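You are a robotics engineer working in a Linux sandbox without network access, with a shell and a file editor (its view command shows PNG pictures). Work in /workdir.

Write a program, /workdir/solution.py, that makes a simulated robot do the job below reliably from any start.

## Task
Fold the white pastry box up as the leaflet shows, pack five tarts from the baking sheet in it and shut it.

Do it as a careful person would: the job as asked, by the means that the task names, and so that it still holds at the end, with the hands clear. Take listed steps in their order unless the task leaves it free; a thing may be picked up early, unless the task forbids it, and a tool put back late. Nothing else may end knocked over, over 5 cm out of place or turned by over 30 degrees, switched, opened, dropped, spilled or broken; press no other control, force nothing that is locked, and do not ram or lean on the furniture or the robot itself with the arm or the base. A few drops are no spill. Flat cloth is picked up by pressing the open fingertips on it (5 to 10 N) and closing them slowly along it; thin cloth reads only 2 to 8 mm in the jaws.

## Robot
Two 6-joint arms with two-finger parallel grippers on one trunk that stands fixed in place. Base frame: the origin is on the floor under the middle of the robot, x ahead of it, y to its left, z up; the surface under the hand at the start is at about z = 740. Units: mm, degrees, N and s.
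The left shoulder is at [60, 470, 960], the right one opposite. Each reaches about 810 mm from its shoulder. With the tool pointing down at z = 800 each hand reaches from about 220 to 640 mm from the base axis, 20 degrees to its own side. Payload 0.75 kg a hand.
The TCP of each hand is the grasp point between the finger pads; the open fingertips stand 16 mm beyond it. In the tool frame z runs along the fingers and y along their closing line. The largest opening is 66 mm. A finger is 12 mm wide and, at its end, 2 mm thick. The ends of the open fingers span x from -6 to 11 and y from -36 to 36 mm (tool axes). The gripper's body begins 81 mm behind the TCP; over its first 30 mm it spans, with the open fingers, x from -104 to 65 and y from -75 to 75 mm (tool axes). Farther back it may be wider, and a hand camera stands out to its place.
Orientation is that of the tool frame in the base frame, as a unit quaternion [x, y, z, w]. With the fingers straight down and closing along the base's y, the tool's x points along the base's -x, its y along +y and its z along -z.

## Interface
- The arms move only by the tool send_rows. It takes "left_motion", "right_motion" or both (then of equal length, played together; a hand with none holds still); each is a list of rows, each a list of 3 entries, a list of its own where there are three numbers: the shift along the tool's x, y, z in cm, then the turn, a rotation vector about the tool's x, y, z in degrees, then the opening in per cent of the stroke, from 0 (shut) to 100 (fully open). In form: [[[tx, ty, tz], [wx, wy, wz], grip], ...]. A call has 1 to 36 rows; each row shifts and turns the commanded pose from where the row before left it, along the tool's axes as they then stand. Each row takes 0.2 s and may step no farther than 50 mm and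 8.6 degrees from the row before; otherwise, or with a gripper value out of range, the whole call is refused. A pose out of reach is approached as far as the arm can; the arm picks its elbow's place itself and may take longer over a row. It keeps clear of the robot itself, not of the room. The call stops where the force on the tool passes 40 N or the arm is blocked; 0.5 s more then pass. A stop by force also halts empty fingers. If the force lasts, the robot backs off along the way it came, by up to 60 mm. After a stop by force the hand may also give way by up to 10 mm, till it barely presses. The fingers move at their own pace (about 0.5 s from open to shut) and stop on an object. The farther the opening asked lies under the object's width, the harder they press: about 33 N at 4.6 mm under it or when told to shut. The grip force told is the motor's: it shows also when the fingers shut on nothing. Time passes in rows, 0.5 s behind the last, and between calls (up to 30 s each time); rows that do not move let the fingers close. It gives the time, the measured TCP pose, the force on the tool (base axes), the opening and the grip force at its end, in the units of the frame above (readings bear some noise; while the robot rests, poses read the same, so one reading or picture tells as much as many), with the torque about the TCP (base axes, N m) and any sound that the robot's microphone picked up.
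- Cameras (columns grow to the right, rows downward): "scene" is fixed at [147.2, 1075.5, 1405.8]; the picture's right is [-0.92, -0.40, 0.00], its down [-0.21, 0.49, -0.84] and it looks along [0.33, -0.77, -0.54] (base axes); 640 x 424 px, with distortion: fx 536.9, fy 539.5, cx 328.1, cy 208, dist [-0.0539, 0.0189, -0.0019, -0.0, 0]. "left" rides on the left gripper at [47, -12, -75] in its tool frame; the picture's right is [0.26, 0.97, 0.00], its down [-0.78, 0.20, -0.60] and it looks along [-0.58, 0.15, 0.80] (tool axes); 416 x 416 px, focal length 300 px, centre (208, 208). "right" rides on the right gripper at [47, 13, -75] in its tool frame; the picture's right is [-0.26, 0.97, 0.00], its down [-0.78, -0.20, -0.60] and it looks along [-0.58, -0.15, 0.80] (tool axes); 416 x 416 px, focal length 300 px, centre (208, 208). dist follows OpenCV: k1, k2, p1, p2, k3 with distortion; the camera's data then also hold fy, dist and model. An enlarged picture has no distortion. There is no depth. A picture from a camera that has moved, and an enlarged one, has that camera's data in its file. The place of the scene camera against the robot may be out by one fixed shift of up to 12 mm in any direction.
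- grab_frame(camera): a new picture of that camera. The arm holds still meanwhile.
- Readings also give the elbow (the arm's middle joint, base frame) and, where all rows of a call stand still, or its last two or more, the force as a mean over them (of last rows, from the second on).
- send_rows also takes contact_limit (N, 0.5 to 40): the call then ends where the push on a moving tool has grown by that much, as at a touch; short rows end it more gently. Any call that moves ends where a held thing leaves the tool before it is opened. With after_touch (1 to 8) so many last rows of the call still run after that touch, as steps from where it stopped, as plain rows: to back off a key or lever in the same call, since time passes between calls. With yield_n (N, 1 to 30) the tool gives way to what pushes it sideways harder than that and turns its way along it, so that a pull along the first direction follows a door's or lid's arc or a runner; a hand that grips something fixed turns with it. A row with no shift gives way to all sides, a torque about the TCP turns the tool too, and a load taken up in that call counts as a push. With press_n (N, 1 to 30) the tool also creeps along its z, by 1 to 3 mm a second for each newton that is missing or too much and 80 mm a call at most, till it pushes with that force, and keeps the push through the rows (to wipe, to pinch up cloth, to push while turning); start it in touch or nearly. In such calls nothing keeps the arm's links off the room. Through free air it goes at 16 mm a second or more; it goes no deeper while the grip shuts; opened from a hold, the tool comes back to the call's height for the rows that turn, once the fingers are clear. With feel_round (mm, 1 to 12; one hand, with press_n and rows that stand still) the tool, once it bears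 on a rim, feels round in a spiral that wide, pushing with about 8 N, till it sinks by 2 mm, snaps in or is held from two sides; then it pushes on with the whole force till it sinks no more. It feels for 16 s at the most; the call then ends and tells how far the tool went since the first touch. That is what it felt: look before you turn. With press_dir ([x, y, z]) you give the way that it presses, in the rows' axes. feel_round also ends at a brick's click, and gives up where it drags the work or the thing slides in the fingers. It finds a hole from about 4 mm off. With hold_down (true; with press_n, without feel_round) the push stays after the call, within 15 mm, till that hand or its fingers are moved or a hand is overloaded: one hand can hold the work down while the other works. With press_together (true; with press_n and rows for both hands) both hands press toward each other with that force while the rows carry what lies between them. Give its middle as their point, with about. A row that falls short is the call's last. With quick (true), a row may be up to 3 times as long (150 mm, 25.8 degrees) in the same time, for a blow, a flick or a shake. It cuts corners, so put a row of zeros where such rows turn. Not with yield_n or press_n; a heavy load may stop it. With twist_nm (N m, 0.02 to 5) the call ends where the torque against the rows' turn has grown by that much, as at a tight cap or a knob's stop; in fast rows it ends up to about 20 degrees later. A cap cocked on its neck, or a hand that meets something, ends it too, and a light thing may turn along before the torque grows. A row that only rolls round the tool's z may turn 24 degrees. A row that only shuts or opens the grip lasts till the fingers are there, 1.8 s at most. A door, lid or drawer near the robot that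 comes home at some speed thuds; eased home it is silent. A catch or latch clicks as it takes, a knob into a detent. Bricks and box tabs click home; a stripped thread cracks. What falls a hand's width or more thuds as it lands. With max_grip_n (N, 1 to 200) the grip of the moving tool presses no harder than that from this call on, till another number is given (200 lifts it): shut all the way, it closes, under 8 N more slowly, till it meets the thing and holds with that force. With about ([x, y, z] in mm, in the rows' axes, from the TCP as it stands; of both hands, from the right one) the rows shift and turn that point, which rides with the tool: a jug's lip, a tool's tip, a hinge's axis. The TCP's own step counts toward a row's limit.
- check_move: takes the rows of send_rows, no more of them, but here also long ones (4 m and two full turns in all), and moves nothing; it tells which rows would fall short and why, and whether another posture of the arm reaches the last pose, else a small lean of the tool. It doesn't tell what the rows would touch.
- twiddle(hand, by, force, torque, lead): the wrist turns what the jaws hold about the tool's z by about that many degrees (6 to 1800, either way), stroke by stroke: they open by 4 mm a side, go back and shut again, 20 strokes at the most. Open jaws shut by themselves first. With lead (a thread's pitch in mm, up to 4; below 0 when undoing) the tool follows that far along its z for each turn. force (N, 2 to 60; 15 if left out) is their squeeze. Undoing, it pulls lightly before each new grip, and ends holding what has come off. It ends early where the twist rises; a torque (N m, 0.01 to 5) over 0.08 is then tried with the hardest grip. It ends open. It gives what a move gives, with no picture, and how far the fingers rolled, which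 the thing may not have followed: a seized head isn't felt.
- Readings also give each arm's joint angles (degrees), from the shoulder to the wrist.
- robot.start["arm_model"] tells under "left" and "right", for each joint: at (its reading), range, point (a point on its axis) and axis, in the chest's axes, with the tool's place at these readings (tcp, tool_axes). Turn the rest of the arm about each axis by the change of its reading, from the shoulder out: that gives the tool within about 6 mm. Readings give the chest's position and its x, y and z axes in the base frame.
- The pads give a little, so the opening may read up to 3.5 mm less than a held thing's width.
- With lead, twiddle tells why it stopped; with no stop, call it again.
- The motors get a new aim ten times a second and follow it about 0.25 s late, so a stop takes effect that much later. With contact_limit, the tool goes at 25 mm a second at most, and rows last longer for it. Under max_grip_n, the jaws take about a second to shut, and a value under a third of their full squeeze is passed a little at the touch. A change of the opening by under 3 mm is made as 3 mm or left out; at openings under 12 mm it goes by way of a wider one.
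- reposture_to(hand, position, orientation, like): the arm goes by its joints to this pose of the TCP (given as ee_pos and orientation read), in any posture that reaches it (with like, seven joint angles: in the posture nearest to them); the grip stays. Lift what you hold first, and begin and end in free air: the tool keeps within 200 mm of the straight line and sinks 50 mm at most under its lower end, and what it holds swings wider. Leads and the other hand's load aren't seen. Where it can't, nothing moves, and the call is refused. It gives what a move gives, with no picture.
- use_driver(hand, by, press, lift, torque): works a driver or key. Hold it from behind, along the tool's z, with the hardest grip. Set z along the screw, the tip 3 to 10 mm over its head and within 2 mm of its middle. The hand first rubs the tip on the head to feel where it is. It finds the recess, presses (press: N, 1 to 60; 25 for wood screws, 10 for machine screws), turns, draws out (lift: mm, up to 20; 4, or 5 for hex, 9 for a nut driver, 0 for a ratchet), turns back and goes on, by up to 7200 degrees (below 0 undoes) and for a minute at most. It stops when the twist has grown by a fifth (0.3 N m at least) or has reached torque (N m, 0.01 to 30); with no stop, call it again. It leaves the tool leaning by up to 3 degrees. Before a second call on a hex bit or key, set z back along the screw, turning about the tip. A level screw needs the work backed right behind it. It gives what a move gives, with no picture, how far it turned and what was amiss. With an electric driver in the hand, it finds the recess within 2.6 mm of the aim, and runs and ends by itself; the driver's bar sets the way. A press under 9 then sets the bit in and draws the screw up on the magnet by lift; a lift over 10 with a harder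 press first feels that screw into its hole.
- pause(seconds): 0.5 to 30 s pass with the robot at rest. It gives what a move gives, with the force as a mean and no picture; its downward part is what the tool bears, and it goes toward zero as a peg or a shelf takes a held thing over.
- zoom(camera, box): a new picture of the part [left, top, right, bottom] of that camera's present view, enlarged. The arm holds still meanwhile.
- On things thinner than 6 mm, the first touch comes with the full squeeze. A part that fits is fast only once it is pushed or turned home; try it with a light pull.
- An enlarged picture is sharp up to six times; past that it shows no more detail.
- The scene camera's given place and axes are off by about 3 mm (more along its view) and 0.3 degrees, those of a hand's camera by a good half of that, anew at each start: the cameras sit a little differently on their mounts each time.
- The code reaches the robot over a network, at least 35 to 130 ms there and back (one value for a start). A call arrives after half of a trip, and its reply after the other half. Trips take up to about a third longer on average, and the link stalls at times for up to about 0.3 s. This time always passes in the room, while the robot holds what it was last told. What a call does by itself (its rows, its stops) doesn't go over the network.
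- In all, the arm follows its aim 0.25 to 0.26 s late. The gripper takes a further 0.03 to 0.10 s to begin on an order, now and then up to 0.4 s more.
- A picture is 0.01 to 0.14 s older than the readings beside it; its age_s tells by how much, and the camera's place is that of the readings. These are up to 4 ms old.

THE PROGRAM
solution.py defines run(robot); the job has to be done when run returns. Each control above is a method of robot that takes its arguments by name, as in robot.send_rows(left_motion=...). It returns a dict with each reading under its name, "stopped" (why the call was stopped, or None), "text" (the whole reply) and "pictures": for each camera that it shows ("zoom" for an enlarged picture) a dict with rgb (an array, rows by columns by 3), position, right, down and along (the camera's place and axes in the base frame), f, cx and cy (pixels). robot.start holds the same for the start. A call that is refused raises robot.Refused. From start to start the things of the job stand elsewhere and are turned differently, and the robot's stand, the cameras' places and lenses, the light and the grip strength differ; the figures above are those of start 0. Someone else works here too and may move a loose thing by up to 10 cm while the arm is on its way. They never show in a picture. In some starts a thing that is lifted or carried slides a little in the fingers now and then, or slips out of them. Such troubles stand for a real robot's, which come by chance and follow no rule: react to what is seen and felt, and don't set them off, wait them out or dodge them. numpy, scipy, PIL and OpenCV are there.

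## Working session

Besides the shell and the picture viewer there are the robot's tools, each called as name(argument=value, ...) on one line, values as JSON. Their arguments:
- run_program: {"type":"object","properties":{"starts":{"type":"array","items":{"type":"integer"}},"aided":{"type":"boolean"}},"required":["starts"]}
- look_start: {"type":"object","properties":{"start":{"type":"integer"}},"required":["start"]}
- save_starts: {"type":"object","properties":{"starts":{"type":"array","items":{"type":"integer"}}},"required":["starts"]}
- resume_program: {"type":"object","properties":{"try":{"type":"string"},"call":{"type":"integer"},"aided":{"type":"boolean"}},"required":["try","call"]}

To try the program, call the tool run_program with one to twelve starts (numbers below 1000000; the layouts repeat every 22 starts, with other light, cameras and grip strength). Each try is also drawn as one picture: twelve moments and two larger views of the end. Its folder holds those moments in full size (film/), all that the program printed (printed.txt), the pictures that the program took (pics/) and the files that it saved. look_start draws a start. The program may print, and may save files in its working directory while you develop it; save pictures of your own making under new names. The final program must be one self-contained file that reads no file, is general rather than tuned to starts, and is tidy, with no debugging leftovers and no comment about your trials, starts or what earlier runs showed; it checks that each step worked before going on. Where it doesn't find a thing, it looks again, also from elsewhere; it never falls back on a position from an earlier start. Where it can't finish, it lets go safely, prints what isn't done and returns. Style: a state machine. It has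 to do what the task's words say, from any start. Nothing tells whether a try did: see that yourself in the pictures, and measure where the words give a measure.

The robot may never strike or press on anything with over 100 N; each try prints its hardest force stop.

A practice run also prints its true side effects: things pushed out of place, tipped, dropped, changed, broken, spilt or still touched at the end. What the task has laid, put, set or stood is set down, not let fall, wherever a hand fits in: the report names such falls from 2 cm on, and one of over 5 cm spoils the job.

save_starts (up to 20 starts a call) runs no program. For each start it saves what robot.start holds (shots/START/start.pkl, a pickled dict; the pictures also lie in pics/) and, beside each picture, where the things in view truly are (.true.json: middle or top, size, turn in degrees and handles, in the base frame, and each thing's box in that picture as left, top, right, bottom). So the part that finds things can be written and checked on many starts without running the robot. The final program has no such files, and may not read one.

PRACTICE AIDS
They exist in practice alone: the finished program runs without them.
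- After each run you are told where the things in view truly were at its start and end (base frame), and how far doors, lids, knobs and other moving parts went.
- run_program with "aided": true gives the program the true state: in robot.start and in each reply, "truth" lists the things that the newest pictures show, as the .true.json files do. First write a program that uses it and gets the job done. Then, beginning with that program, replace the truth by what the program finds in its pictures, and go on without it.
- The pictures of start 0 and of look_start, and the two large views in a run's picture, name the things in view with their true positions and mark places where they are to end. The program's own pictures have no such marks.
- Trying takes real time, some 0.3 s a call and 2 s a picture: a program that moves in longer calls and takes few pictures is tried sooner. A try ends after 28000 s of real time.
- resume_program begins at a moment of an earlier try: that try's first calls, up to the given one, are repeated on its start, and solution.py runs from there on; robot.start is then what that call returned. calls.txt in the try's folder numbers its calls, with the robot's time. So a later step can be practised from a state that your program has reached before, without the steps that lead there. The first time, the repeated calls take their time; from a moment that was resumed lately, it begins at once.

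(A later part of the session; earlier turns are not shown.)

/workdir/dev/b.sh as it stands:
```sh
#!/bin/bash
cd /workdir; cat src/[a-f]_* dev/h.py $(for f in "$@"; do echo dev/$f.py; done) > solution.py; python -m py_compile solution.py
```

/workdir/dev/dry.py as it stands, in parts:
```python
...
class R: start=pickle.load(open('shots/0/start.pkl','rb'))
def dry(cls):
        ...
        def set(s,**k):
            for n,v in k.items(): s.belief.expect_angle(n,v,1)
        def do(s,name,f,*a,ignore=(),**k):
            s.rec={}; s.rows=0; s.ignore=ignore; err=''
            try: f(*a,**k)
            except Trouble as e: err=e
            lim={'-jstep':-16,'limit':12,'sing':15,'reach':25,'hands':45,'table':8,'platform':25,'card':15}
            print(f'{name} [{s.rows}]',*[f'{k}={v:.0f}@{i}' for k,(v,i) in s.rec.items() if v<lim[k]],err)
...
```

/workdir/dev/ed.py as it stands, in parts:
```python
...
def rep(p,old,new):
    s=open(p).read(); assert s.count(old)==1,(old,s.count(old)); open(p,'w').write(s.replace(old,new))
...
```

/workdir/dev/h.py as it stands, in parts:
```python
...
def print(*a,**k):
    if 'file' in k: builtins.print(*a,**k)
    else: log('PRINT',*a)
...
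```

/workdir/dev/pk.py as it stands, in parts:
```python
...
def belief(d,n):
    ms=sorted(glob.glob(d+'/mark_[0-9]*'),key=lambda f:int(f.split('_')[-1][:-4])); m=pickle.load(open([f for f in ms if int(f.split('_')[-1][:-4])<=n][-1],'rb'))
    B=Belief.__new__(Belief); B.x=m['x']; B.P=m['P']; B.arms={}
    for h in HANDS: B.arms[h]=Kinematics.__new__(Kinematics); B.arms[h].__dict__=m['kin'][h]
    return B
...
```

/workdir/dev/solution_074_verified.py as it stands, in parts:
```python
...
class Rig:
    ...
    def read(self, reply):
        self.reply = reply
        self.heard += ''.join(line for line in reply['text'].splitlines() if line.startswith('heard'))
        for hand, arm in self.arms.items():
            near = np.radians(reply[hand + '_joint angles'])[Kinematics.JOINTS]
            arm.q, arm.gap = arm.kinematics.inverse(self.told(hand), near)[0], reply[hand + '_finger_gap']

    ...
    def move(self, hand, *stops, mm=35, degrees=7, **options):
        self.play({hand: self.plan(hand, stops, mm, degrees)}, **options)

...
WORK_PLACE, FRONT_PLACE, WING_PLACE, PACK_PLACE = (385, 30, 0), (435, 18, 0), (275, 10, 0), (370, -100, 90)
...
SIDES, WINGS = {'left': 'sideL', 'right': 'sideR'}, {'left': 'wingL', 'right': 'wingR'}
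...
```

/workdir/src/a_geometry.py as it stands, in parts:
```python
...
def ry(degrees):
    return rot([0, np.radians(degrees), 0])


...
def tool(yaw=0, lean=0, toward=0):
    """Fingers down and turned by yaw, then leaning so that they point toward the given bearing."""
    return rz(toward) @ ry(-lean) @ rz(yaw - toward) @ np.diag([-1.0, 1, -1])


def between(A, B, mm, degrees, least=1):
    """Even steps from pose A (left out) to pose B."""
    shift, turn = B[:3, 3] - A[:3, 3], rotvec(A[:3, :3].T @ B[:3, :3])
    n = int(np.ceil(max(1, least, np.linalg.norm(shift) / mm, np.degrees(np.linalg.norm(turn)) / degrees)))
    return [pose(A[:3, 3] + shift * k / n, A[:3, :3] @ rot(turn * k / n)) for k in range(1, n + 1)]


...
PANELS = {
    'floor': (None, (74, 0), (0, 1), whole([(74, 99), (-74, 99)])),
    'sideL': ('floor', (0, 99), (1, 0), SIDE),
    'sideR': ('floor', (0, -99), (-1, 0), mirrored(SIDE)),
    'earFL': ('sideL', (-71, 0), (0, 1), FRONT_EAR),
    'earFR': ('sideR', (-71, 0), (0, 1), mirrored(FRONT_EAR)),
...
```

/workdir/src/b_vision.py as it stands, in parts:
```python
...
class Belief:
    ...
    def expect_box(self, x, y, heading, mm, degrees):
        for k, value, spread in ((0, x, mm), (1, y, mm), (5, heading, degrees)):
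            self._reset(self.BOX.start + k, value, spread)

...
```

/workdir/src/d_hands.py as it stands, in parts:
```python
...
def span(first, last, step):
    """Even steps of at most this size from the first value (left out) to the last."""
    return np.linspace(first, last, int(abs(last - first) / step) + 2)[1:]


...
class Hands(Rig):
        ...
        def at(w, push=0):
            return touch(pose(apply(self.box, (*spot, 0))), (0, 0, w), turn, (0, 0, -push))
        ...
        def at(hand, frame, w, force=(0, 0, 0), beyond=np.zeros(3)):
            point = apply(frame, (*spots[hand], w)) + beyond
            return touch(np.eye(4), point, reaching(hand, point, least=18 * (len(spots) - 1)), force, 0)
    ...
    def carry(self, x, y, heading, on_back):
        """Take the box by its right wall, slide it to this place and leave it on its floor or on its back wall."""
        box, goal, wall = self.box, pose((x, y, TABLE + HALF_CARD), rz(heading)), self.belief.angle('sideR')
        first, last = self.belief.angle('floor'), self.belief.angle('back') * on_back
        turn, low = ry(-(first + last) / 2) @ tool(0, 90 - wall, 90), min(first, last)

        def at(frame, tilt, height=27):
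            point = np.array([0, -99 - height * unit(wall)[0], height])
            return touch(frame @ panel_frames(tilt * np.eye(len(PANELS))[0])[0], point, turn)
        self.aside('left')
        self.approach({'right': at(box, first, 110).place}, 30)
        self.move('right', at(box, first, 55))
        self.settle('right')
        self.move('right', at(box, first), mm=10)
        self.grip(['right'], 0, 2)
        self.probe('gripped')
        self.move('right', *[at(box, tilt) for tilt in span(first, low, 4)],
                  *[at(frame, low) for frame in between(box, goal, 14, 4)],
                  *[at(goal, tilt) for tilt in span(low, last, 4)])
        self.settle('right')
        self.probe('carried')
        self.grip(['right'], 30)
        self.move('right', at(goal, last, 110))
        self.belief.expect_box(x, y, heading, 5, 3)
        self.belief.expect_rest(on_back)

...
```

```bash
cd /workdir; cat src/c_rig.py; cat dev/e70.py dev/e71.py; cat dev/s.py dev/l.py; ls runs | tail -30; cat dev/ed.py
```

```text
# ---------------------------------------------------------------- moving and looking

FULL_GAP = 66.0
TIP_X, TIP_Z, TIP_THICKNESS = 2.0, 16.0, 2.5
TIP = np.array([TIP_X, 0, TIP_Z])
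FIRM, NO_LIMIT, ROW_TIME = 12.0, 200, 0.2


class Trouble(Exception):
    """A step cannot go on as planned."""


class Arm:
    """What one arm was last told, and where its motors stand.

    The joints are soft: each lags by a sag and by a drag against its last motion, and both grow with the lever
    that the hand's weight has on it.
    """
    SAG, SAG_PER_MM = np.radians([-0.05, 0.65, -0.23, 0.05, 0, -0.1]), np.radians([0, 39, 5, 50, 41, 0]) / 1e4
    DRAG, DRAG_PER_MM = np.radians([0.13, -0.16, 0.06, 0.17, 0.17, 0.13]), np.radians([0, 22, 13, 0, 0, 0]) / 1e4
    STIFFNESS = 1000 * np.array([75, 265, 240, 60, 50, 15.0])

    def __init__(self, kinematics):
        self.kinematics, self.q = kinematics, kinematics.home.copy()
        self.opening = self.gap = FULL_GAP
        self.restart(kinematics.tcp, False)

    def restart(self, aim, exact):
        self.aim, self.exact, self.goal, self.led = aim, exact, self.q, self.q
        self.slack, self.trim, self.wrench = np.zeros(6), np.zeros(6), np.zeros(6)

    @staticmethod
    def lever(T, J):
        return J.T @ np.r_[0, 0, 1, np.cross(-100 * T[:3, 2], (0, 0, 1))]

    def stopped(self):
        """After a stop the robot commands whatever keeps the arm where it is."""
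        sag = self.SAG + self.SAG_PER_MM * self.lever(*self.kinematics.jacobian(self.q))
        self.restart(self.kinematics.forward(self.q + sag), False)

    def row_to(self, q, wrench, opening):
        """The row that brings the joints to q while the tool exerts this force and moment."""
        T, J = self.kinematics.jacobian(q)
        lever = self.lever(T, J)
        self.trim = self.trim * np.exp(-np.abs(q - self.goal).max() / 1.5)
        led = q + J.T @ wrench / self.STIFFNESS + self.trim
        if max(wrench[2], self.wrench[2]) > -FIRM:
            self.slack = np.clip(self.slack + (led - self.led) / np.radians(0.12), -1, 1)
        drag = np.maximum(self.DRAG + self.DRAG_PER_MM * np.abs(lever), 0)
        aim = self.kinematics.forward(led + self.SAG + self.SAG_PER_MM * lever + self.slack * drag)
        step = to_twist(inv(self.aim) @ aim)
        step /= max(1, np.linalg.norm(step[:3]) / 49, np.degrees(np.linalg.norm(step[3:])) / 8.5)
        self.goal, self.led, self.aim, self.wrench, self.opening = q, led, self.aim @ from_twist(step), wrench, opening
        return [(step[:3] / 10).tolist(), np.degrees(step[3:]).tolist(), float(100 * opening / FULL_GAP)]


class Stop:
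    """A point of a hand's way: the tool's pose, its opening, and the push that it exerts at a point of the tool."""

    def __init__(self, place, opening=None, push=(0, 0, 0), at=TIP, moment=(0, 0, 0)):
        self.place, self.opening = place, opening
        self.wrench = np.r_[push, np.cross(place[:3, :3] @ at, push) + moment]


class Rig:
    """The robot, moved in true poses: the belief's calibration turns them into the motors' terms."""

    def __init__(self, robot):
        self.robot, self.belief = robot, Belief(robot.start)
        self.arms = {hand: Arm(self.belief.arms[hand]) for hand in HANDS}
        self.reply, self.heard, self.scene = robot.start, '', View('scene', robot.start['pictures']['scene'])

    def told(self, hand):
        return pose(self.reply[hand + '_ee_pos'], Rotation.from_quat(self.reply[hand + '_orientation']).as_matrix())

    def read(self, reply):
        self.reply = reply
        self.heard += ''.join(line for line in reply['text'].splitlines() if line.startswith('heard'))
        for hand, arm in self.arms.items():
            near = np.radians(reply[hand + '_joint angles'])[Kinematics.JOINTS]
            arm.q, arm.gap = arm.kinematics.inverse(self.told(hand), near)[0], reply[hand + '_finger_gap']

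    def at(self, hand):
        return self.belief.tool_pose(hand, self.arms[hand].q)

    def bound_for(self, hand):
        return self.belief.tool_pose(hand, self.arms[hand].goal)

    def posture(self, hand, place):
        """The joint angles for a pose, with the wrist the usual way round."""
        here = place[:2, 3] - (60, 470 * SIGN[hand])
        for forearm, roll in ((0, 0), (0, 120), (0, -120), (70, -60), (-70, 60), (70, 90), (-70, -90)):
            q, miss = self.belief.joints_for(hand, place, np.radians([-bearing(here), 30, 90, forearm, 55, roll]))
            if miss < 2 and q[4] > 0:
                return q
        raise Trouble(f'the {hand} hand does not reach {place[:3, 3].round()}')

    def swing(self, hand, place):
        """Let the robot find its way through free air. This also fixes the commanded pose, which rows only add to."""
        arm, q = self.arms[hand], self.posture(hand, place)
        aim = arm.kinematics.forward(q)
        self.read(self.robot.reposture_to(hand=hand, position=aim[:3, 3].tolist(),
                                          orientation=Rotation.from_matrix(aim[:3, :3]).as_quat().tolist(),
                                          like=np.insert(np.degrees(q), 2, 0).tolist()))
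        arm.restart(aim, True)

    def tip(self, hand):
        return apply(self.at(hand), TIP)

    def lag(self, hand):
        return np.linalg.norm(self.tip(hand) - apply(self.bound_for(hand), TIP))

    def rejoin(self):
        """In free air: fix the commanded pose anew where a stop has lost track of it."""
        for hand, arm in self.arms.items():
            if not arm.exact or self.lag(hand) > 8:
                self.swing(hand, self.bound_for(hand))

    def travel(self, places, opening=None, **options):
        """Bring the hands through free air to these poses, turning all joints evenly."""
        plans = {}
        for hand, place in places.items():
            arm, end = self.arms[hand], self.posture(hand, place)
            way = [arm.kinematics.forward(q) for q in np.linspace(arm.goal, end, 9)]
            count = 8 * max(len(between(a, b, 0.42, 0.075)) for a, b in zip(way, way[1:])) // 100 + 1
            plans[hand] = [(q, np.zeros(6), arm.opening if opening is None else opening)
                           for q in np.linspace(arm.goal, end, count + 1)[1:]]
        self.play(plans, **options)

    def approach(self, places, opening):
        """Travel, with the grip's limit lifted."""
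        self.travel(places, opening, max_grip_n=NO_LIMIT)

    def plan(self, hand, stops, mm=35, degrees=7, tolerance=2):
        """Joint angles, wrench and opening for each row of the way through these stops."""
        arm = self.arms[hand]
        rows, q, place, wrench, opening = [], arm.goal, self.bound_for(hand), arm.wrench, arm.opening
        for stop in stops:
            stop = stop if isinstance(stop, Stop) else Stop(stop)
            change, widen = stop.wrench - wrench, 0 if stop.opening is None else stop.opening - opening
            steps = between(place, stop.place, mm, degrees, np.linalg.norm(change[:3]) / 3)
            for k, step in enumerate(steps, 1):
                q, miss = self.belief.joints_for(hand, step, q)
                if miss > tolerance:
                    raise Trouble(f'the {hand} hand does not reach {step[:3, 3].round()}')
                rows.append((q, wrench + change * k / len(steps), opening + widen * k / len(steps)))
            place, wrench, opening = stop.place, stop.wrench, opening + widen
        return rows

    def play(self, plans, **options):
        """Play the hands' plans together; a shorter one waits at its end."""
        length = max(map(len, plans.values()))
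        for first in range(0, length, 36):
            motions = {hand + '_motion': [self.arms[hand].row_to(*rows[min(k, len(rows) - 1)])
                                          for k in range(first, min(first + 36, length))]
                       for hand, rows in plans.items()}
            self.read(self.robot.send_rows(**motions, **options))
            if self.reply['stopped']:
                for arm in self.arms.values():
                    arm.stopped()
                raise Trouble(f"a move was stopped: {self.reply['stopped']}")

    def move(self, hand, *stops, mm=35, degrees=7, **options):
        self.play({hand: self.plan(hand, stops, mm, degrees)}, **options)

    def together(self, ways, mm=35, degrees=7, **options):
        self.play({hand: self.plan(hand, stops, mm, degrees) for hand, stops in ways.items()}, **options)

    def settle(self, *hands, mm=1.5):
        """In free air: correct the aim till the fingertips are this near to their goal."""
        for _ in range(3):
            off = {hand: self.arms[hand] for hand in hands if self.lag(hand) > mm}
            if not off:
                return
            for arm in off.values():
                arm.trim = arm.trim + 0.7 * np.clip(arm.goal - arm.q, -0.03, 0.03)
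            self.play({hand: [(arm.goal, arm.wrench, arm.opening)] for hand, arm in off.items()})

    def grip(self, hands, opening, rows=1, **options):
        self.play({hand: [(self.arms[hand].goal, self.arms[hand].wrench, opening)] * rows for hand in hands}, **options)

    def wait(self, seconds):
        self.read(self.robot.pause(seconds=seconds))

    def view(self, camera):
        view = View(camera, self.robot.grab_frame(camera=camera)['pictures'][camera], self.belief.mounts.get(camera))
        if camera not in HANDS:
            return view, None
        arm = self.arms[camera]
        return view, arm.kinematics.inverse(view.told @ inv(self.belief.mounts[camera]), arm.q)[0]

    def close_up(self, target, radius):
        """An enlarged picture from the scene camera of a ball round this point."""
        place = apply(inv(self.belief.camera_pose(self.scene, None)), target)
        half = radius * self.scene.focal[0] / place[2] * self.scene.size / self.scene.size[0]
        middle = np.clip(self.scene.pixels(place), half, self.scene.size - half)
        reply = self.robot.zoom(camera='scene', box=np.r_[middle - half, middle + half].astype(int).tolist())
        return View('scene', reply['pictures']['zoom']), None

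    def look(self, camera):
        """Take a picture and learn from it. Tells whether the box was made out."""
        return self.belief.survey([self.view(camera)]) > 0

    def viewpoint(self, hand, turn, target, distance):
        """The tool pose from which the hand's camera has the target over the fingertips, or the nearest in reach."""
        mount = self.belief.mounts[hand]
        ray = mount[:3, :3] @ np.array([0, -0.2, 1])
        place = pose(target - turn @ (mount[:3, 3] + distance * ray / np.linalg.norm(ray)), turn)
        while np.linalg.norm(apply(place, (0, 0, -200)) - (60, 470 * SIGN[hand], 960)) > 595:
            place = pose((*10 * unit(bearing((60, 470 * SIGN[hand]) - place[:2, 3])), 0)) @ place
        return place
def _h(g): g.expect_angles(DOUBLE_WALL,(50,55,58),(10,3.9,3.9)); Job.STATES['roll']=('rolling',2)
HOOK[0]=_h; STOP[0]='wings'
SHOT[0]=False
VAR={'old':lambda h:{h:(160,60*SIGN[h]),OTHER[h]:(-15,-35*SIGN[h])},
     'inner':lambda h:{h:(160,60*SIGN[h]),OTHER[h]:(-142,-45*SIGN[h])},
     'sides':lambda h:{k:(0,121*SIGN[k]) for k in HANDS}}
def place(g):
    g.slide_box(385,30); g.inspect(); log('RES first',tbox(g))
    for name in ('inner','sides','old'):
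        for hd in (0,-14,0,14,0) if name!='old' else (-14,0):
            now=bearing(g.box[:2,0]); h='left' if now+hd>0 else 'right'; before=tbox(g)
            try: g.drag(VAR[name](h),pose((385,30,g.box[2,3]),rz(hd)))
            except Trouble as e: log('RES trouble',e); g.let_go()
            g.inspect(); log('RES',name,h,before,'->',hd,tbox(g))
    raise Halt()
Job.place=place
import sys,glob,re
# s.py run : one line of states a try
for d in sorted(glob.glob(f'runs/{sys.argv[1]}*')):
    try: L=open(d+'/log.txt').read().split('\n')
    except OSError: continue
    seq=[]
    for l in L:
        if l.startswith('STATE'):
            _,s,n=l.split()[:3]
            if seq and seq[-1][0]==s: seq[-1][1]+=1
            else: seq.append([s,1,n])
    usual=dict(calibrate=2,clear=2,place=3,sides=5,ears=3,front=3,roll=3,wings=6,back=3,flap=2,pack=6,shut=2,make_room=2,put_back=2)
    print(d[5:],' '.join(f'{s}x{k}@{n}' for s,k,n in seq if k>usual[s]),'| last',*(seq[-1] if seq else ''))
    for l in L:
        if l.startswith(('PRINT','TARTS')) or 'Error' in l: print('    ',l[:int(sys.argv[2]) if len(sys.argv)>2 else 150])
        if l.startswith('END'): print('    ',re.sub(r'(side|ear|front|top|inner)\w*=(8[3-9]|9[0-7])(\(seen \d+\??\))? ?','',l)[:200])
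import sys,glob,re
# l.py run state [width] : the log of these states, with unchanged angles left out
for d in sorted(glob.glob(f'runs/{sys.argv[1]}*')):
    on=False; last={}; print('##',d[5:])
    for l in open(d+'/log.txt').read().split('\n'):
        if l.startswith('MARK'):
            w=re.findall(r'(\w+)=(-?\d+)(\(seen[^)]*\))?',l.split(']',2)[-1]); ch=[f'{a}={b}{c}' for a,b,c in w if a not in last or abs(int(b)-last[a][0])>2 or (c and not last[a][1]) or '?' in c]; last.update({a:(int(b),c) for a,b,c in w})
            l='M'+l.split()[1]+' '+re.sub(r'[. ]+',' ',l[l.index('box')+3:l.index(']',l.index(']')+1)+1])+' '+' '.join(ch)
        if l.startswith('STATE'): on=l.split()[1] in sys.argv[2].split(','); continue
        if on and not re.match(r'\s+survey \d+: (\d) of \1',l):
            l=re.sub(r'\.(?=[ \]])','',re.sub(r' +',' ',l)).replace('[ ','[').replace(' ]',']').replace('lag','')
            if len(sys.argv)>4 and sys.argv[4]=='m': 
                if l[:1]=='M': print(l[:int(sys.argv[3])],end='; ')
            else: print(l[:int(sys.argv[3]) if len(sys.argv)>3 else 170])
    print()
068_start23
069_start23
070_start23
071_start20
071_start21
071_start27
071_start28
071_start30
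071_start31
071_start34
071_start35
071_start38
071_start39
071_start42
071_start43
073_start22
073_start29
073_start35
074_start44
074_start45
074_start46
074_start47
074_start48
074_start49
074_start50
074_start51
074_start55
074_start57
074_start58
074_start64
def sub(p,a,b,new):
    s=open(p).read(); assert s.count(a)==1,(a,s.count(a)); i=s.index(a); j=s.index(b,i); open(p,'w').write(s[:i]+new+s[j:])
def rep(p,old,new):
    s=open(p).read(); assert s.count(old)==1,(old,s.count(old)); open(p,'w').write(s.replace(old,new))
A='src/a_geometry.py'; B='src/b_vision.py'; D='src/d_hands.py'; C='src/c_rig.py'; E='src/e_tarts.py'; F='src/f_job.py'
```

```bash
cd /workdir; cat dev/dry.py; cat dev/d4.py; ls runs/067_start*/mark_* | head -3; diff <(cat src_074/[a-f]_*) <(cat src/[a-f]_*) | wc -l
```

```text
import pickle,sys,glob,numpy as np
from scipy.spatial import cKDTree
exec(''.join(open(f).read() for f in sorted(glob.glob('src/[a-f]_*')))); np.set_printoptions(precision=0,suppress=True,linewidth=200)
def boxpts(x,y,z,d=7):
    a=[np.linspace(*r,max(2,int(abs(r[1]-r[0])/d)+1)) for r in (x,y,z)]; P=np.stack(np.meshgrid(*a,indexing='ij'),-1); m=np.ones(P.shape[:3],bool); m[1:-1,1:-1,1:-1]=0; return P[m]
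BODY=np.vstack([boxpts((-25,25),(-75,75),(-103,-81)),boxpts((25,65),(-26,26),(-98,-74)),boxpts((-110,-62),(-23,23),(-142,-97)),boxpts((-62,-30),(-18,18),(-140,-108)),boxpts((-33,25),(-30,30),(-135,-103)),boxpts((-36,36),(-36,36),(-225,-135),10)])
def finger():
    o=[]
    for z in np.arange(16,-82,-5.):
        d=16-z; th=min(2.5+.4*d,30); x0=max(-3-.48*d,-35); x1=min(7+.25*d+(8 if d>62 else 0),30)
        if d>78: x0,x1=-20,20
        o+=[(x,y,z) for x in np.linspace(x0,x1,max(3,int((x1-x0)/6))) for y in (0,th)]+[(x,th/2,z) for x in (x0,x1)]
    return np.array(o)
FP=finger()
def cloud(g,h,q,gap,skip=0):
    T=g.belief.tool_pose(h,q); f=FP[FP[:,2]<=16-skip]+(0,gap/2,0); _,pts,_=g.belief.arms[h].chain(q); w=apply(T,(0,0,-200)); e=pts[2]+(pts[3]-pts[2])*0; d=(w-e)/np.linalg.norm(w-e); a=np.cross(d,(0,0,1)); a/=np.linalg.norm(a); b=np.cross(a,d)
    arm=[w-d*s+32*(a*c+b*n) for s in range(-20,260,14) for c,n in map(unit,range(0,360,30))]
    return np.vstack([apply(T,np.vstack([BODY,f,f*(1,-1,1)])),arm])
PP=[(np.argwhere(m[::3,::3])[:,::-1]*3-MASK_ORIGIN) for m in MASKS]
class R: start=pickle.load(open('shots/0/start.pkl','rb'))
def dry(cls):
    class D(cls):
        def __init__(s):
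            cls.__init__(s,R); s.rec={}; s.rows=0
            for a in s.arms.values(): a.gap=66
        def note(s,k,v,info=''):
            if k not in s.rec or v<s.rec[k][0]: s.rec[k]=(v,f'{s.rows}{info}')
        def play(s,plans,**o):
            for k in range(max(map(len,plans.values()))):
                s.rows+=1
                for h,rows in plans.items():
                    a=s.arms[h]; q,a.wrench,a.opening=rows[min(k,len(rows)-1)]; s.note('-jstep',-np.degrees(np.abs(q-a.q).max()),h[0]); a.q=a.goal=q; a.gap=a.opening
                    m=np.degrees(np.minimum(q-a.kinematics.limits[:,0],a.kinematics.limits[:,1]-q)); s.note('limit',m.min(),f'{h[0]}j{m.argmin()}'); s.note('sing',abs(np.degrees(q[4])),h[0]+str(np.degrees(q)))
                    s.note('reach',612-np.linalg.norm(apply(s.at(h),(0,0,-200))-(60,470*SIGN[h],960)),h[0])
                C={h:cloud(s,h,a.q,a.opening,25) for h,a in s.arms.items()}
                d=cKDTree(C['left']).query(C['right'],distance_upper_bound=150)[0]; p=C['right'][d.argmin()]; s.note('hands',d.min(),f"b{apply(inv(s.box),p)}l{apply(inv(s.at('left')),p)}r{apply(inv(s.at('right')),p)}".replace('.','').replace('  ',' '))
                fr=s.box@panel_frames(s.belief.angles)
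                for h in plans:
                    c=C[h]; s.note('table',c[:,2].min()-740,h[0]); s.note('platform',np.hypot(np.maximum(c[:,0]-182,0),np.maximum(c[:,2]-833,0)).min(),h[0]); t=cKDTree(c)
                    for i,n in enumerate(PANELS):
                        if n not in s.ignore: s.note('card',t.query(apply(fr[i],np.c_[PP[i],np.zeros(len(PP[i]))]),distance_upper_bound=60)[0].min()-1.5,h[0]+n)
        ignore=()
        def settle(s,*a,**k): pass
        def wait(s,t): s.rows+=int(t*5)
        def probe(s,*a,**k): pass
        def look(s,h): return True
        def view(s,h): pass
        def close_up(s,*a): pass
        def swing(s,h,T): a=s.arms[h]; a.q=a.goal=s.posture(h,T); a.exact=True
        def set(s,**k):
            for n,v in k.items(): s.belief.expect_angle(n,v,1)
        def do(s,name,f,*a,ignore=(),**k):
            s.rec={}; s.rows=0; s.ignore=ignore; err=''
            try: f(*a,**k)
            except Trouble as e: err=e
            lim={'-jstep':-16,'limit':12,'sing':15,'reach':25,'hands':45,'table':8,'platform':25,'card':15}
            print(f'{name} [{s.rows}]',*[f'{k}={v:.0f}@{i}' for k,(v,i) in s.rec.items() if v<lim[k]],err)
    g=D(); g.belief.survey=lambda shots:3; g.belief.expect_box(375,40,0,1,1); g.swing('left',pose([300,400,980],tool(-20))); g.swing('right',pose([330,-250,980],tool(20))); return g
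def best_hold(g,hand,f,us,vs,states=({},),leans=(10,18,26,34),yaws=range(-180,180,30),towards=(45,65,85,105),top=5,fixed=()):
    """search holder poses against the sweep of the other hand during f (run with a dummy hold)"""
    sweep=[]; hold,play=g.hold,g.play; on=[0]; saved=g.belief.x.copy()
    def h2(*a,**k): on[0]=1
    def p2(plans,**o):
        play(plans,**o); a=OTHER[hand]
        if list(plans)==[hand]: on[0]=0
        if on[0] and a in plans: sweep.extend(cloud(g,a,q,op)[::2] for q,w,op in plans[a][::2])
    g.aside(hand); g.hold,g.play=h2,p2; g.ignore=PANELS; f(); g.hold,g.play=hold,play; T=cKDTree(np.vstack(sweep)); card=[]
    for st in states:
        g.belief.x=saved.copy(); g.set(**st); fr=g.box@panel_frames(g.belief.angles); card+=[apply(fr[i],np.c_[PP[i],np.zeros(len(PP[i]))]) for i in range(1,len(PANELS)) if list(PANELS)[i] not in fixed]
    g.belief.x=saved; card=np.vstack(card); Cd=cKDTree(card[card[:,2]>748]); out=[]; Fx=cKDTree(np.vstack([apply(fr[INDEX[n]],np.c_[PP[INDEX[n]],np.zeros(len(PP[INDEX[n]]))]) for n in fixed]+[np.zeros((1,3))]))
    for u in us:
     for v in vs:
      for lean in leans:
       for tw in towards:
        for yaw in yaws:
            try: q=g.posture(hand,touch(g.box,np.array([u,v,2.]),tool(yaw,lean,-tw*SIGN[hand])).place)
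            except Trouble: continue
            k=g.arms[hand].kinematics; m=np.degrees(np.minimum(q-k.limits[:,0],k.limits[:,1]-q)).min()
            if m<6 or q[4]<.3: continue
            c=cloud(g,hand,q,0); dh=T.query(c,distance_upper_bound=90)[0].min(); dc=Cd.query(c,distance_upper_bound=60)[0].min()-1.5
            df=Fx.query(c,distance_upper_bound=60)[0].min()-1.5; out.append((round(min(dh,1.3*dc,4*df),1),'fixed',round(min(df,60)),u,v,lean,yaw,-tw*SIGN[hand],'hand',round(min(dh,90)),'card',round(min(dc,60)),'lim',round(m)))
    for o in sorted(out,reverse=True)[:top]: print('   ',*o)
exec(open('dev/dry.py').read())
g=dry(Job); tray=dict(sideL=88,sideR=84,earFL=90,earFR=90,earBL=90,earBR=90)
def insp(n): g.do('insp '+n,g.inspect)
g.belief.expect_box(385,30,0,1,1); insp('flat')
for h,n in SIDES.items():
    g.do('lift',g.lift_edge,h,n,-10,45,131,ignore=(n,'floor')); g.set(**{n:28}); insp(n); g.do('over',g.push_over,h,n,-10,45,131,156,(2,6,6,12),1,ignore=(n,'floor','earF'+n[-1],'earB'+n[-1])); g.set(**{n:90}); insp(n)
g.set(**tray,front=90,top=84,inner=96); g.belief.expect_box(*WING_PLACE,1,1); insp('wing')
for h,n in WINGS.items():
    g.set(**{n:0}); g.do('lift',g.lift_edge,h,n,185,36.7,120,ignore=(n,'lid')); g.set(**{n:28}); insp(n); g.do('over',g.push_over,h,n,185,36.7,92,168,(2,8.5,9,14),.6,ignore=(n,'lid')); g.set(**{n:92}); insp(n)
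runs/067_start22/mark_0.pkl
runs/067_start22/mark_117.pkl
runs/067_start22/mark_137.pkl
139
```

```bash
cd /workdir; cat > dev/d6.py <<'E'
exec(open('dev/dry.py').read())
g=dry(Job); tray=dict(sideL=88,sideR=86,earFL=90,earFR=90,earBL=90,earBR=90)
def insp(n): g.do('insp '+n,g.inspect)
g.belief.search=lambda s:True
g.set(**tray,front=90,top=84,inner=96); g.belief.expect_box(435,18,0,1,1); insp('rolled')
g.do('carry1',g.carry,*PACK_PLACE,ignore=('sideR','floor')); insp('pack')
g.do('raise',g.raise_lid,ignore=('lid','front','top','inner','flap','back')); g.set(back=43,lid=6); insp('raised')
g.do('carry2',g.carry,*WING_PLACE,ignore=PANELS); print(g.belief.angles); insp('wing')
for h,n in WINGS.items():
    g.set(**{n:0}); g.do('lift',g.lift_edge,h,n,185,36.7,120,ignore=(n,'lid')); g.set(**{n:28}); insp(n); g.do('over',g.push_over,h,n,185,36.7,92,168,(2,8.5,9,14),.6,ignore=(n,'lid')); g.set(**{n:92}); insp(n)
g.do('carry3',g.carry,*PACK_PLACE,ignore=PANELS); print(g.belief.angles); insp('pack')
g.do('flap',g.fold_flap,ignore=('flap','front','top','inner'))
E
python dev/d6.py
```

```text
insp rolled [17] 
carry1 [56] card=9@53rearBR 
insp pack [13] 
raise [119] hands=31@75b[-34 -3 259]l[ 29 -64 11]r[ -36  36 -225] card=4@35rearFL 
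insp raised [23] card=12@1rfront 
carry2 [59] platform=1@44r 
[43. 88. 86. 90. 90. 90. 90. 90. 84. 96. 43.  6.  0.  0.  0.]
insp wing [21] 
lift [85] hands=32@79b[198 -3 126]l[-11 -99 -60]r[-25 75 -81] 
insp wingL [31] card=11@1rlid 
over [93] hands=28@68b[169 25 122]l[ 18 -80 -20]r[ 4 75 -81] 
insp wingL [31] card=11@1rlid 
lift [81] hands=32@75b[198 -24 143]l[ -26 -107 -84]r[-11 75 -81] card=12@22lwingL 
insp wingR [31] card=11@1llid 
over [89] hands=28@64b[169 -50 108]l[ 7 -90 -58]r[ 18 54 -29] 
insp wingR [32] card=11@1llid 
carry3 [68] platform=1@40r 
[ 0. 88. 86. 90. 90. 90. 90. 90. 84. 96. 43.  6.  0. 92. 92.]
insp pack [15] 
flap [82] -jstep=-17@45l card=-1@63llid 
```

```bash
cd /workdir; python - <<'E'
exec(open('dev/ed.py').read())
rep(D,"""        turn, low = ry(-(first + last) / 2) @ tool(0, 90 - wall, 90), min(first, last)
""","""        turn = ry(-(first + last) / 2) @ tool(0, 90 - wall, 90)
        way = between(box, goal, 12, 4, abs(last - first) / 3)
""")
rep(D,"""        self.move('right', *[at(box, tilt) for tilt in span(first, low, 4)],
                  *[at(frame, low) for frame in between(box, goal, 14, 4)],
                  *[at(goal, tilt) for tilt in span(low, last, 4)])
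""","""        self.move('right', *map(at, way, np.linspace(first, last, len(way) + 1)[1:]))
""")
E
python dev/d6.py | grep carry
cat > dev/e80.py <<'E'
STOP[0]='pack'
E
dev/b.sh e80
```

```text
carry1 [54] card=9@51rearBR 
carry2 [47] 
carry3 [56] 
```

run_program(starts=[1,5,8,16], aided=true)

```text
start 1: the program ran to its end; ended at 830 s after 529 calls; force stops 1, the hardest at 40 N; side effects: tart sheet was pushed out of place; picture: runs/075_start1/film.png
truly, at the start (base frame, mm): white pastry box middle [402.0, 285.0, 741.0], turned -93.0 degrees; tart middle [316.0, -176.0, 753.0], turned 3.0 degrees; white pastry box inside top [404.0, 285.0, 743.0], turned -93.0 degrees; tart middle [312.0, -96.0, 753.0], turned 83.0 degrees; tart middle [394.0, -132.0, 753.0], turned 43.0 degrees; tart middle [308.0, -16.0, 753.0], turned 163.0 degrees; tart middle [390.0, -52.0, 753.0], turned 123.0 degrees; baking sheet middle [352.0, -94.0, 744.0], turned 3.0 degrees; white pastry box right front ear middle [297.0, 169.0, 741.0], turned to -0.0 degrees (shut 90.0, open 0.0); white pastry box right side middle [396.0, 164.0, 741.0], turned to 0.0 degrees (shut 90.0, open 0.0); white pastry box front wall middle [306.0, 290.0, 741.0], turned to -0.0 degrees (shut 90.0, open 0.0); white pastry box wall top middle [280.0, 291.0, 741.0], turned to -0.0 degrees (shut 90.0, open 0.0); white pastry box inner wall middle [254.0, 293.0, 741.0], turned to 0.0 degrees (shut 90.0, open 0.0); white pastry box right back ear middle [492.0, 159.0, 741.0], turned to 0.0 degrees (shut 90.0, open 0.0); white pastry box back wall middle [499.0, 281.0, 741.0], turned to -0.0 degrees (shut 90.0, open 0.0); white pastry box left front ear middle [309.0,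 412.0, 741.0], turned to -0.0 degrees (shut 90.0, open 0.0)
truly, at the end (base frame, mm): white pastry box middle [371.0, -92.0, 741.0], turned -1.0 degrees; tart middle [540.0, -333.0, 753.0], turned 90.0 degrees; white pastry box inside top [371.0, -90.0, 743.0], turned -1.0 degrees; tart middle [460.0, -332.0, 753.0], turned 168.0 degrees; tart middle [501.0, -252.0, 753.0], turned 129.0 degrees; tart middle [380.0, -329.0, 753.0], turned -112.0 degrees; tart middle [421.0, -251.0, 753.0], turned -151.0 degrees; white pastry box left lid wing middle [279.0, 48.0, 839.0], turned to 90.1 degrees (shut 90.0, open 0.0); white pastry box wall top middle [370.0, -163.0, 787.0], turned to 88.4 degrees (shut 90.0, open 0.0); white pastry box lid flap middle [374.0, 100.0, 897.0], turned to 45.0 degrees (shut 90.0, open 0.0); white pastry box front wall middle [370.0, -167.0, 764.0], turned to 89.3 degrees (shut 90.0, open 0.0); white pastry box inner wall middle [371.0, -159.0, 765.0], turned to 90.7 degrees (shut 90.0, open 0.0); white pastry box lid middle [373.0, 58.0, 826.0], turned to 7.7 degrees (shut 90.0, open 0.0); white pastry box left back ear middle [299.0, -20.0, 763.0], turned to 87.9 degrees (shut 90.0, open 0.0); white pastry box left side middle [273.0, -91.0, 764.0], turned to 91.5 degrees (shut 90.0, open 0.0); white pastry box right side middle [470.0, -93.0, 764.0], turned to 89.8 degrees (shut 90.0, open 0.0)
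truly, parts that move: white pastry box right front ear turns from 90 (shut) to 0 (open) degrees: -0 at the start, -62 to 152.9 on the way, 89.6 at the end; white pastry box right side turns from 90 (shut) to 0 (open) degrees: 0 at the start, 0 to 155.8 on the way, 89.8 at the end; white pastry box front wall turns from 90 (shut) to 0 (open) degrees: -0 at the start, -0 to 90.6 on the way, 89.3 at the end; white pastry box wall top turns from 90 (shut) to 0 (open) degrees: -0 at the start, -0 to 98.7 on the way, 88.4 at the end; white pastry box inner wall turns from 90 (shut) to 0 (open) degrees: 0 at the start, -0.1 to 109.6 on the way, 90.7 at the end; white pastry box right back ear turns from 90 (shut) to 0 (open) degrees: 0 at the start, -62 to 150 on the way, 86.7 at the end; white pastry box back wall turns from 90 (shut) to 0 (open) degrees: -0 at the start, -0.7 to 90.6 on the way, 43.1 at the end; white pastry box left front ear turns from 90 (shut) to 0 (open) degrees: -0 at the start, -70.9 to 152.4 on the way, 89.6 at the end
[ WARN:0@58.894] global loadsave.cpp:1063 imwrite_ Unsupported depth image for selected encoder is fallbacked to CV_8U.

start 5: the program ran to its end; ended at 926 s after 601 calls; force stops 0; side effects: tart sheet was pushed out of place; picture: runs/075_start5/film.png
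truly, at the start (base frame, mm): white pastry box middle [396.0, 208.0, 741.0], turned -77.0 degrees; tart middle [370.0, -147.0, 753.0], turned -7.0 degrees; white pastry box inside top [398.0, 208.0, 743.0], turned -77.0 degrees; tart middle [286.0, -117.0, 753.0], turned -47.0 degrees; tart middle [428.0, -92.0, 753.0], turned 73.0 degrees; tart middle [402.0, -7.0, 753.0], turned 113.0 degrees; tart middle [344.0, -62.0, 753.0], turned 33.0 degrees; white pastry box front wall middle [302.0, 186.0, 741.0], turned to -0.0 degrees (shut 90.0, open 0.0); white pastry box wall top middle [277.0, 180.0, 741.0], turned to -0.0 degrees (shut 90.0, open 0.0); white pastry box right front ear middle [327.0, 67.0, 741.0], turned to -0.0 degrees (shut 90.0, open 0.0); white pastry box inner wall middle [252.0, 174.0, 741.0], turned to 0.0 degrees (shut 90.0, open 0.0); white pastry box right side middle [424.0, 89.0, 741.0], turned to 0.0 degrees (shut 90.0, open 0.0); baking sheet middle [371.0, -91.0, 744.0], turned -47.0 degrees; white pastry box left front ear middle [271.0, 303.0, 741.0], turned to -0.0 degrees (shut 90.0, open 0.0); white pastry box back wall middle [490.0, 230.0, 741.0], turned to -0.0 degrees (shut 90.0, open 0.0); white pastry box right back ear middle [517.0, 112.0, 741.0], turned to 0.0 degrees (shut 90.0, open 0.0)
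truly, at the end (base frame, mm): white pastry box middle [374.0, -98.0, 741.0], turned 1.0 degrees; tart middle [431.0, -330.0, 753.0], turned -47.0 degrees; white pastry box inside top [374.0, -97.0, 743.0], turned 1.0 degrees; tart middle [389.0, -253.0, 753.0], turned -87.0 degrees; tart middle [511.0, -326.0, 753.0], turned 33.0 degrees; tart middle [548.0, -243.0, 753.0], turned 74.0 degrees; tart middle [468.0, -248.0, 753.0], turned -6.0 degrees; white pastry box left lid wing middle [278.0, 42.0, 838.0], turned to 90.6 degrees (shut 90.0, open 0.0); white pastry box wall top middle [374.0, -169.0, 787.0], turned to 88.9 degrees (shut 90.0, open 0.0); white pastry box lid flap middle [372.0, 98.0, 894.0], turned to 45.1 degrees (shut 90.0, open 0.0); white pastry box front wall middle [374.0, -173.0, 764.0], turned to 89.3 degrees (shut 90.0, open 0.0); white pastry box inner wall middle [374.0, -166.0, 765.0], turned to 90.2 degrees (shut 90.0, open 0.0); white pastry box right front ear middle [445.0, -169.0, 764.0], turned to 89.6 degrees (shut 90.0, open 0.0); white pastry box lid middle [372.0, 54.0, 824.0], turned to 5.6 degrees (shut 90.0, open 0.0); white pastry box left back ear middle [299.0, -28.0, 764.0], turned to 89.7 degrees (shut 90.0, open 0.0); white pastry box left side middle [275.0, -99.0, 764.0], turned to 90.3 degrees (shut 90.0, open 0.0)
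truly, parts that move: white pastry box front wall turns from 90 (shut) to 0 (open) degrees: -0 at the start, -0.3 to 90.6 on the way, 89.3 at the end; white pastry box wall top turns from 90 (shut) to 0 (open) degrees: -0 at the start, -0 to 98.7 on the way, 88.9 at the end; white pastry box right front ear turns from 90 (shut) to 0 (open) degrees: -0 at the start, -65.3 to 154.2 on the way, 89.6 at the end; white pastry box inner wall turns from 90 (shut) to 0 (open) degrees: 0 at the start, 0 to 109.3 on the way, 90.2 at the end; white pastry box right side turns from 90 (shut) to 0 (open) degrees: 0 at the start, -0.1 to 156.8 on the way, 90.3 at the end; white pastry box left front ear turns from 90 (shut) to 0 (open) degrees: -0 at the start, -60.5 to 153.3 on the way, 89.6 at the end; white pastry box back wall turns from 90 (shut) to 0 (open) degrees: -0 at the start, -1.3 to 90.6 on the way, 43.2 at the end; white pastry box right back ear turns from 90 (shut) to 0 (open) degrees: 0 at the start, -65.2 to 146.3 on the way, 86.1 at the end
[ WARN:0@58.426] global loadsave.cpp:1063 imwrite_ Unsupported depth image for selected encoder is fallbacked to CV_8U.

start 8: the program ran to its end; ended at 876 s after 519 calls; force stops 1, the hardest at 45 N; side effects: tart sheet was pushed out of place; picture: runs/075_start8/film.png
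truly, at the start (base frame, mm): white pastry box middle [300.0, 224.0, 741.0], turned -100.0 degrees; tart middle [382.0, -93.0, 753.0], turned -103.0 degrees; white pastry box inside top [302.0, 224.0, 743.0], turned -100.0 degrees; tart middle [519.0, -140.0, 753.0], turned 17.0 degrees; tart middle [470.0, -77.0, 753.0], turned -63.0 degrees; tart middle [422.0, -13.0, 753.0], turned -143.0 degrees; tart middle [431.0, -157.0, 753.0], turned -23.0 degrees; white pastry box right side middle [278.0, 104.0, 741.0], turned to 0.0 degrees (shut 90.0, open 0.0); white pastry box right back ear middle [373.0, 87.0, 741.0], turned to 0.0 degrees (shut 90.0, open 0.0); white pastry box back wall middle [396.0, 207.0, 741.0], turned to -0.0 degrees (shut 90.0, open 0.0); white pastry box right front ear middle [181.0, 123.0, 741.0], turned to -0.0 degrees (shut 90.0, open 0.0); white pastry box right lid wing middle [468.0, 80.0, 741.0], turned to 0.0 degrees (shut 90.0, open 0.0); white pastry box front wall middle [205.0, 242.0, 741.0], turned to -0.0 degrees (shut 90.0, open 0.0); white pastry box lid middle [486.0, 190.0, 741.0], turned to -0.0 degrees (shut 90.0, open 0.0); white pastry box wall top middle [180.0, 246.0, 741.0], turned to -0.0 degrees (shut 90.0, open 0.0); baking sheet middle [439.0, -101.0, 744.0], turned -143.0 degrees
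truly, at the end (base frame, mm): white pastry box middle [368.0, -93.0, 741.0], turned 0.0 degrees; tart middle [425.0, -338.0, 753.0], turned -51.0 degrees; white pastry box inside top [368.0, -92.0, 743.0], turned 0.0 degrees; tart middle [547.0, -262.0, 753.0], turned 68.0 degrees; tart middle [467.0, -259.0, 753.0], turned -11.0 degrees; tart middle [387.0, -257.0, 753.0], turned -91.0 degrees; tart middle [505.0, -340.0, 753.0], turned 29.0 degrees; white pastry box left lid wing middle [274.0, 47.0, 838.0], turned to 91.6 degrees (shut 90.0, open 0.0); white pastry box wall top middle [368.0, -164.0, 787.0], turned to 88.7 degrees (shut 90.0, open 0.0); white pastry box lid flap middle [367.0, 101.0, 896.0], turned to 44.3 degrees (shut 90.0, open 0.0); white pastry box front wall middle [368.0, -168.0, 764.0], turned to 89.3 degrees (shut 90.0, open 0.0); white pastry box inner wall middle [368.0, -160.0, 765.0], turned to 90.4 degrees (shut 90.0, open 0.0); white pastry box left front ear middle [298.0, -164.0, 764.0], turned to 89.6 degrees (shut 90.0, open 0.0); white pastry box lid middle [368.0, 58.0, 825.0], turned to 6.3 degrees (shut 90.0, open 0.0); white pastry box right front ear middle [439.0, -164.0, 764.0], turned to 89.6 degrees (shut 90.0, open 0.0); white pastry box left back ear middle [294.0, -21.0, 764.0], turned to 86.1 degrees (shut 90.0, open 0.0)
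truly, parts that move: white pastry box right side turns from 90 (shut) to 0 (open) degrees: 0 at the start, 0 to 156.8 on the way, 89.9 at the end; white pastry box right back ear turns from 90 (shut) to 0 (open) degrees: 0 at the start, -65.3 to 150.3 on the way, 87.3 at the end; white pastry box back wall turns from 90 (shut) to 0 (open) degrees: -0 at the start, -0.7 to 90.6 on the way, 38.1 at the end; white pastry box right front ear turns from 90 (shut) to 0 (open) degrees: -0 at the start, -65.4 to 151 on the way, 89.6 at the end; white pastry box right lid wing turns from 90 (shut) to 0 (open) degrees: 0 at the start, 0 to 91.9 on the way, 91.4 at the end; white pastry box front wall turns from 90 (shut) to 0 (open) degrees: -0 at the start, -0.4 to 90.6 on the way, 89.3 at the end; white pastry box lid turns from 90 (shut) to 0 (open) degrees: -0 at the start, -0.1 to 18.3 on the way, 6.3 at the end; white pastry box wall top turns from 90 (shut) to 0 (open) degrees: -0 at the start, -0 to 98.5 on the way, 88.7 at the end
[ WARN:0@60.579] global loadsave.cpp:1063 imwrite_ Unsupported depth image for selected encoder is fallbacked to CV_8U.

start 16: the program ran to its end; ended at 785 s after 487 calls; force stops 0; side effects: tart sheet was pushed out of place; picture: runs/075_start16/film.png
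truly, at the start (base frame, mm): white pastry box middle [348.0, 258.0, 741.0], turned -104.0 degrees; tart middle [525.0, -43.0, 753.0], turned 125.0 degrees; white pastry box inside top [350.0, 257.0, 743.0], turned -104.0 degrees; tart middle [394.0, -135.0, 753.0], turned -75.0 degrees; tart middle [446.0, -1.0, 753.0], turned 165.0 degrees; tart middle [381.0, -47.0, 753.0], turned -115.0 degrees; tart middle [460.0, -89.0, 753.0], turned -155.0 degrees; white pastry box right side middle [319.0, 140.0, 741.0], turned to 0.0 degrees (shut 90.0, open 0.0); white pastry box back wall middle [442.0, 234.0, 741.0], turned to -0.0 degrees (shut 90.0, open 0.0); white pastry box right back ear middle [412.0, 117.0, 741.0], turned to 0.0 degrees (shut 90.0, open 0.0); white pastry box front wall middle [254.0, 281.0, 741.0], turned to -0.0 degrees (shut 90.0, open 0.0); white pastry box right front ear middle [222.0, 164.0, 741.0], turned to -0.0 degrees (shut 90.0, open 0.0); white pastry box lid middle [531.0, 212.0, 741.0], turned to 0.0 degrees (shut 90.0, open 0.0); white pastry box right lid wing middle [507.0, 103.0, 741.0], turned to 0.0 degrees (shut 90.0, open 0.0); white pastry box wall top middle [229.0, 287.0, 741.0], turned to -0.0 degrees (shut 90.0, open 0.0); white pastry box left side middle [378.0, 376.0, 741.0], turned to 0.0 degrees (shut 90.0, open 0.0)
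truly, at the end (base frame, mm): white pastry box middle [371.0, -99.0, 741.0], turned 0.0 degrees; tart middle [546.0, -328.0, 753.0], turned 93.0 degrees; white pastry box inside top [371.0, -98.0, 743.0], turned 0.0 degrees; tart middle [387.0, -336.0, 753.0], turned -107.0 degrees; tart middle [502.0, -250.0, 753.0], turned 133.0 degrees; tart middle [423.0, -254.0, 753.0], turned -148.0 degrees; tart middle [466.0, -332.0, 753.0], turned 172.0 degrees; white pastry box left lid wing middle [278.0, 42.0, 838.0], turned to 90.7 degrees (shut 90.0, open 0.0); white pastry box wall top middle [371.0, -170.0, 787.0], turned to 88.2 degrees (shut 90.0, open 0.0); white pastry box lid flap middle [373.0, 96.0, 895.0], turned to 45.1 degrees (shut 90.0, open 0.0); white pastry box front wall middle [371.0, -174.0, 764.0], turned to 89.3 degrees (shut 90.0, open 0.0); white pastry box inner wall middle [371.0, -167.0, 765.0], turned to 90.8 degrees (shut 90.0, open 0.0); white pastry box lid middle [372.0, 52.0, 825.0], turned to 5.8 degrees (shut 90.0, open 0.0); white pastry box left back ear middle [298.0, -27.0, 764.0], turned to 88.3 degrees (shut 90.0, open 0.0); white pastry box left side middle [272.0, -99.0, 764.0], turned to 89.9 degrees (shut 90.0, open 0.0); white pastry box right side middle [470.0, -100.0, 764.0], turned to 89.9 degrees (shut 90.0, open 0.0)
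truly, parts that move: white pastry box right side turns from 90 (shut) to 0 (open) degrees: 0 at the start, -0.1 to 155.8 on the way, 89.9 at the end; white pastry box back wall turns from 90 (shut) to 0 (open) degrees: -0 at the start, -0.6 to 90.6 on the way, 38.2 at the end; white pastry box right back ear turns from 90 (shut) to 0 (open) degrees: 0 at the start, -62 to 151.7 on the way, 87.9 at the end; white pastry box front wall turns from 90 (shut) to 0 (open) degrees: -0 at the start, -0 to 90.6 on the way, 89.3 at the end; white pastry box right front ear turns from 90 (shut) to 0 (open) degrees: -0 at the start, -62 to 151.5 on the way, 89.6 at the end; white pastry box lid turns from 90 (shut) to 0 (open) degrees: 0 at the start, -0.1 to 18.1 on the way, 5.8 at the end; white pastry box right lid wing turns from 90 (shut) to 0 (open) degrees: 0 at the start, 0 to 90.8 on the way, 90.4 at the end; white pastry box wall top turns from 90 (shut) to 0 (open) degrees: -0 at the start, -0 to 98.4 on the way, 88.2 at the end
[ WARN:0@60.849] global loadsave.cpp:1063 imwrite_ Unsupported depth image for selected encoder is fallbacked to CV_8U.
```

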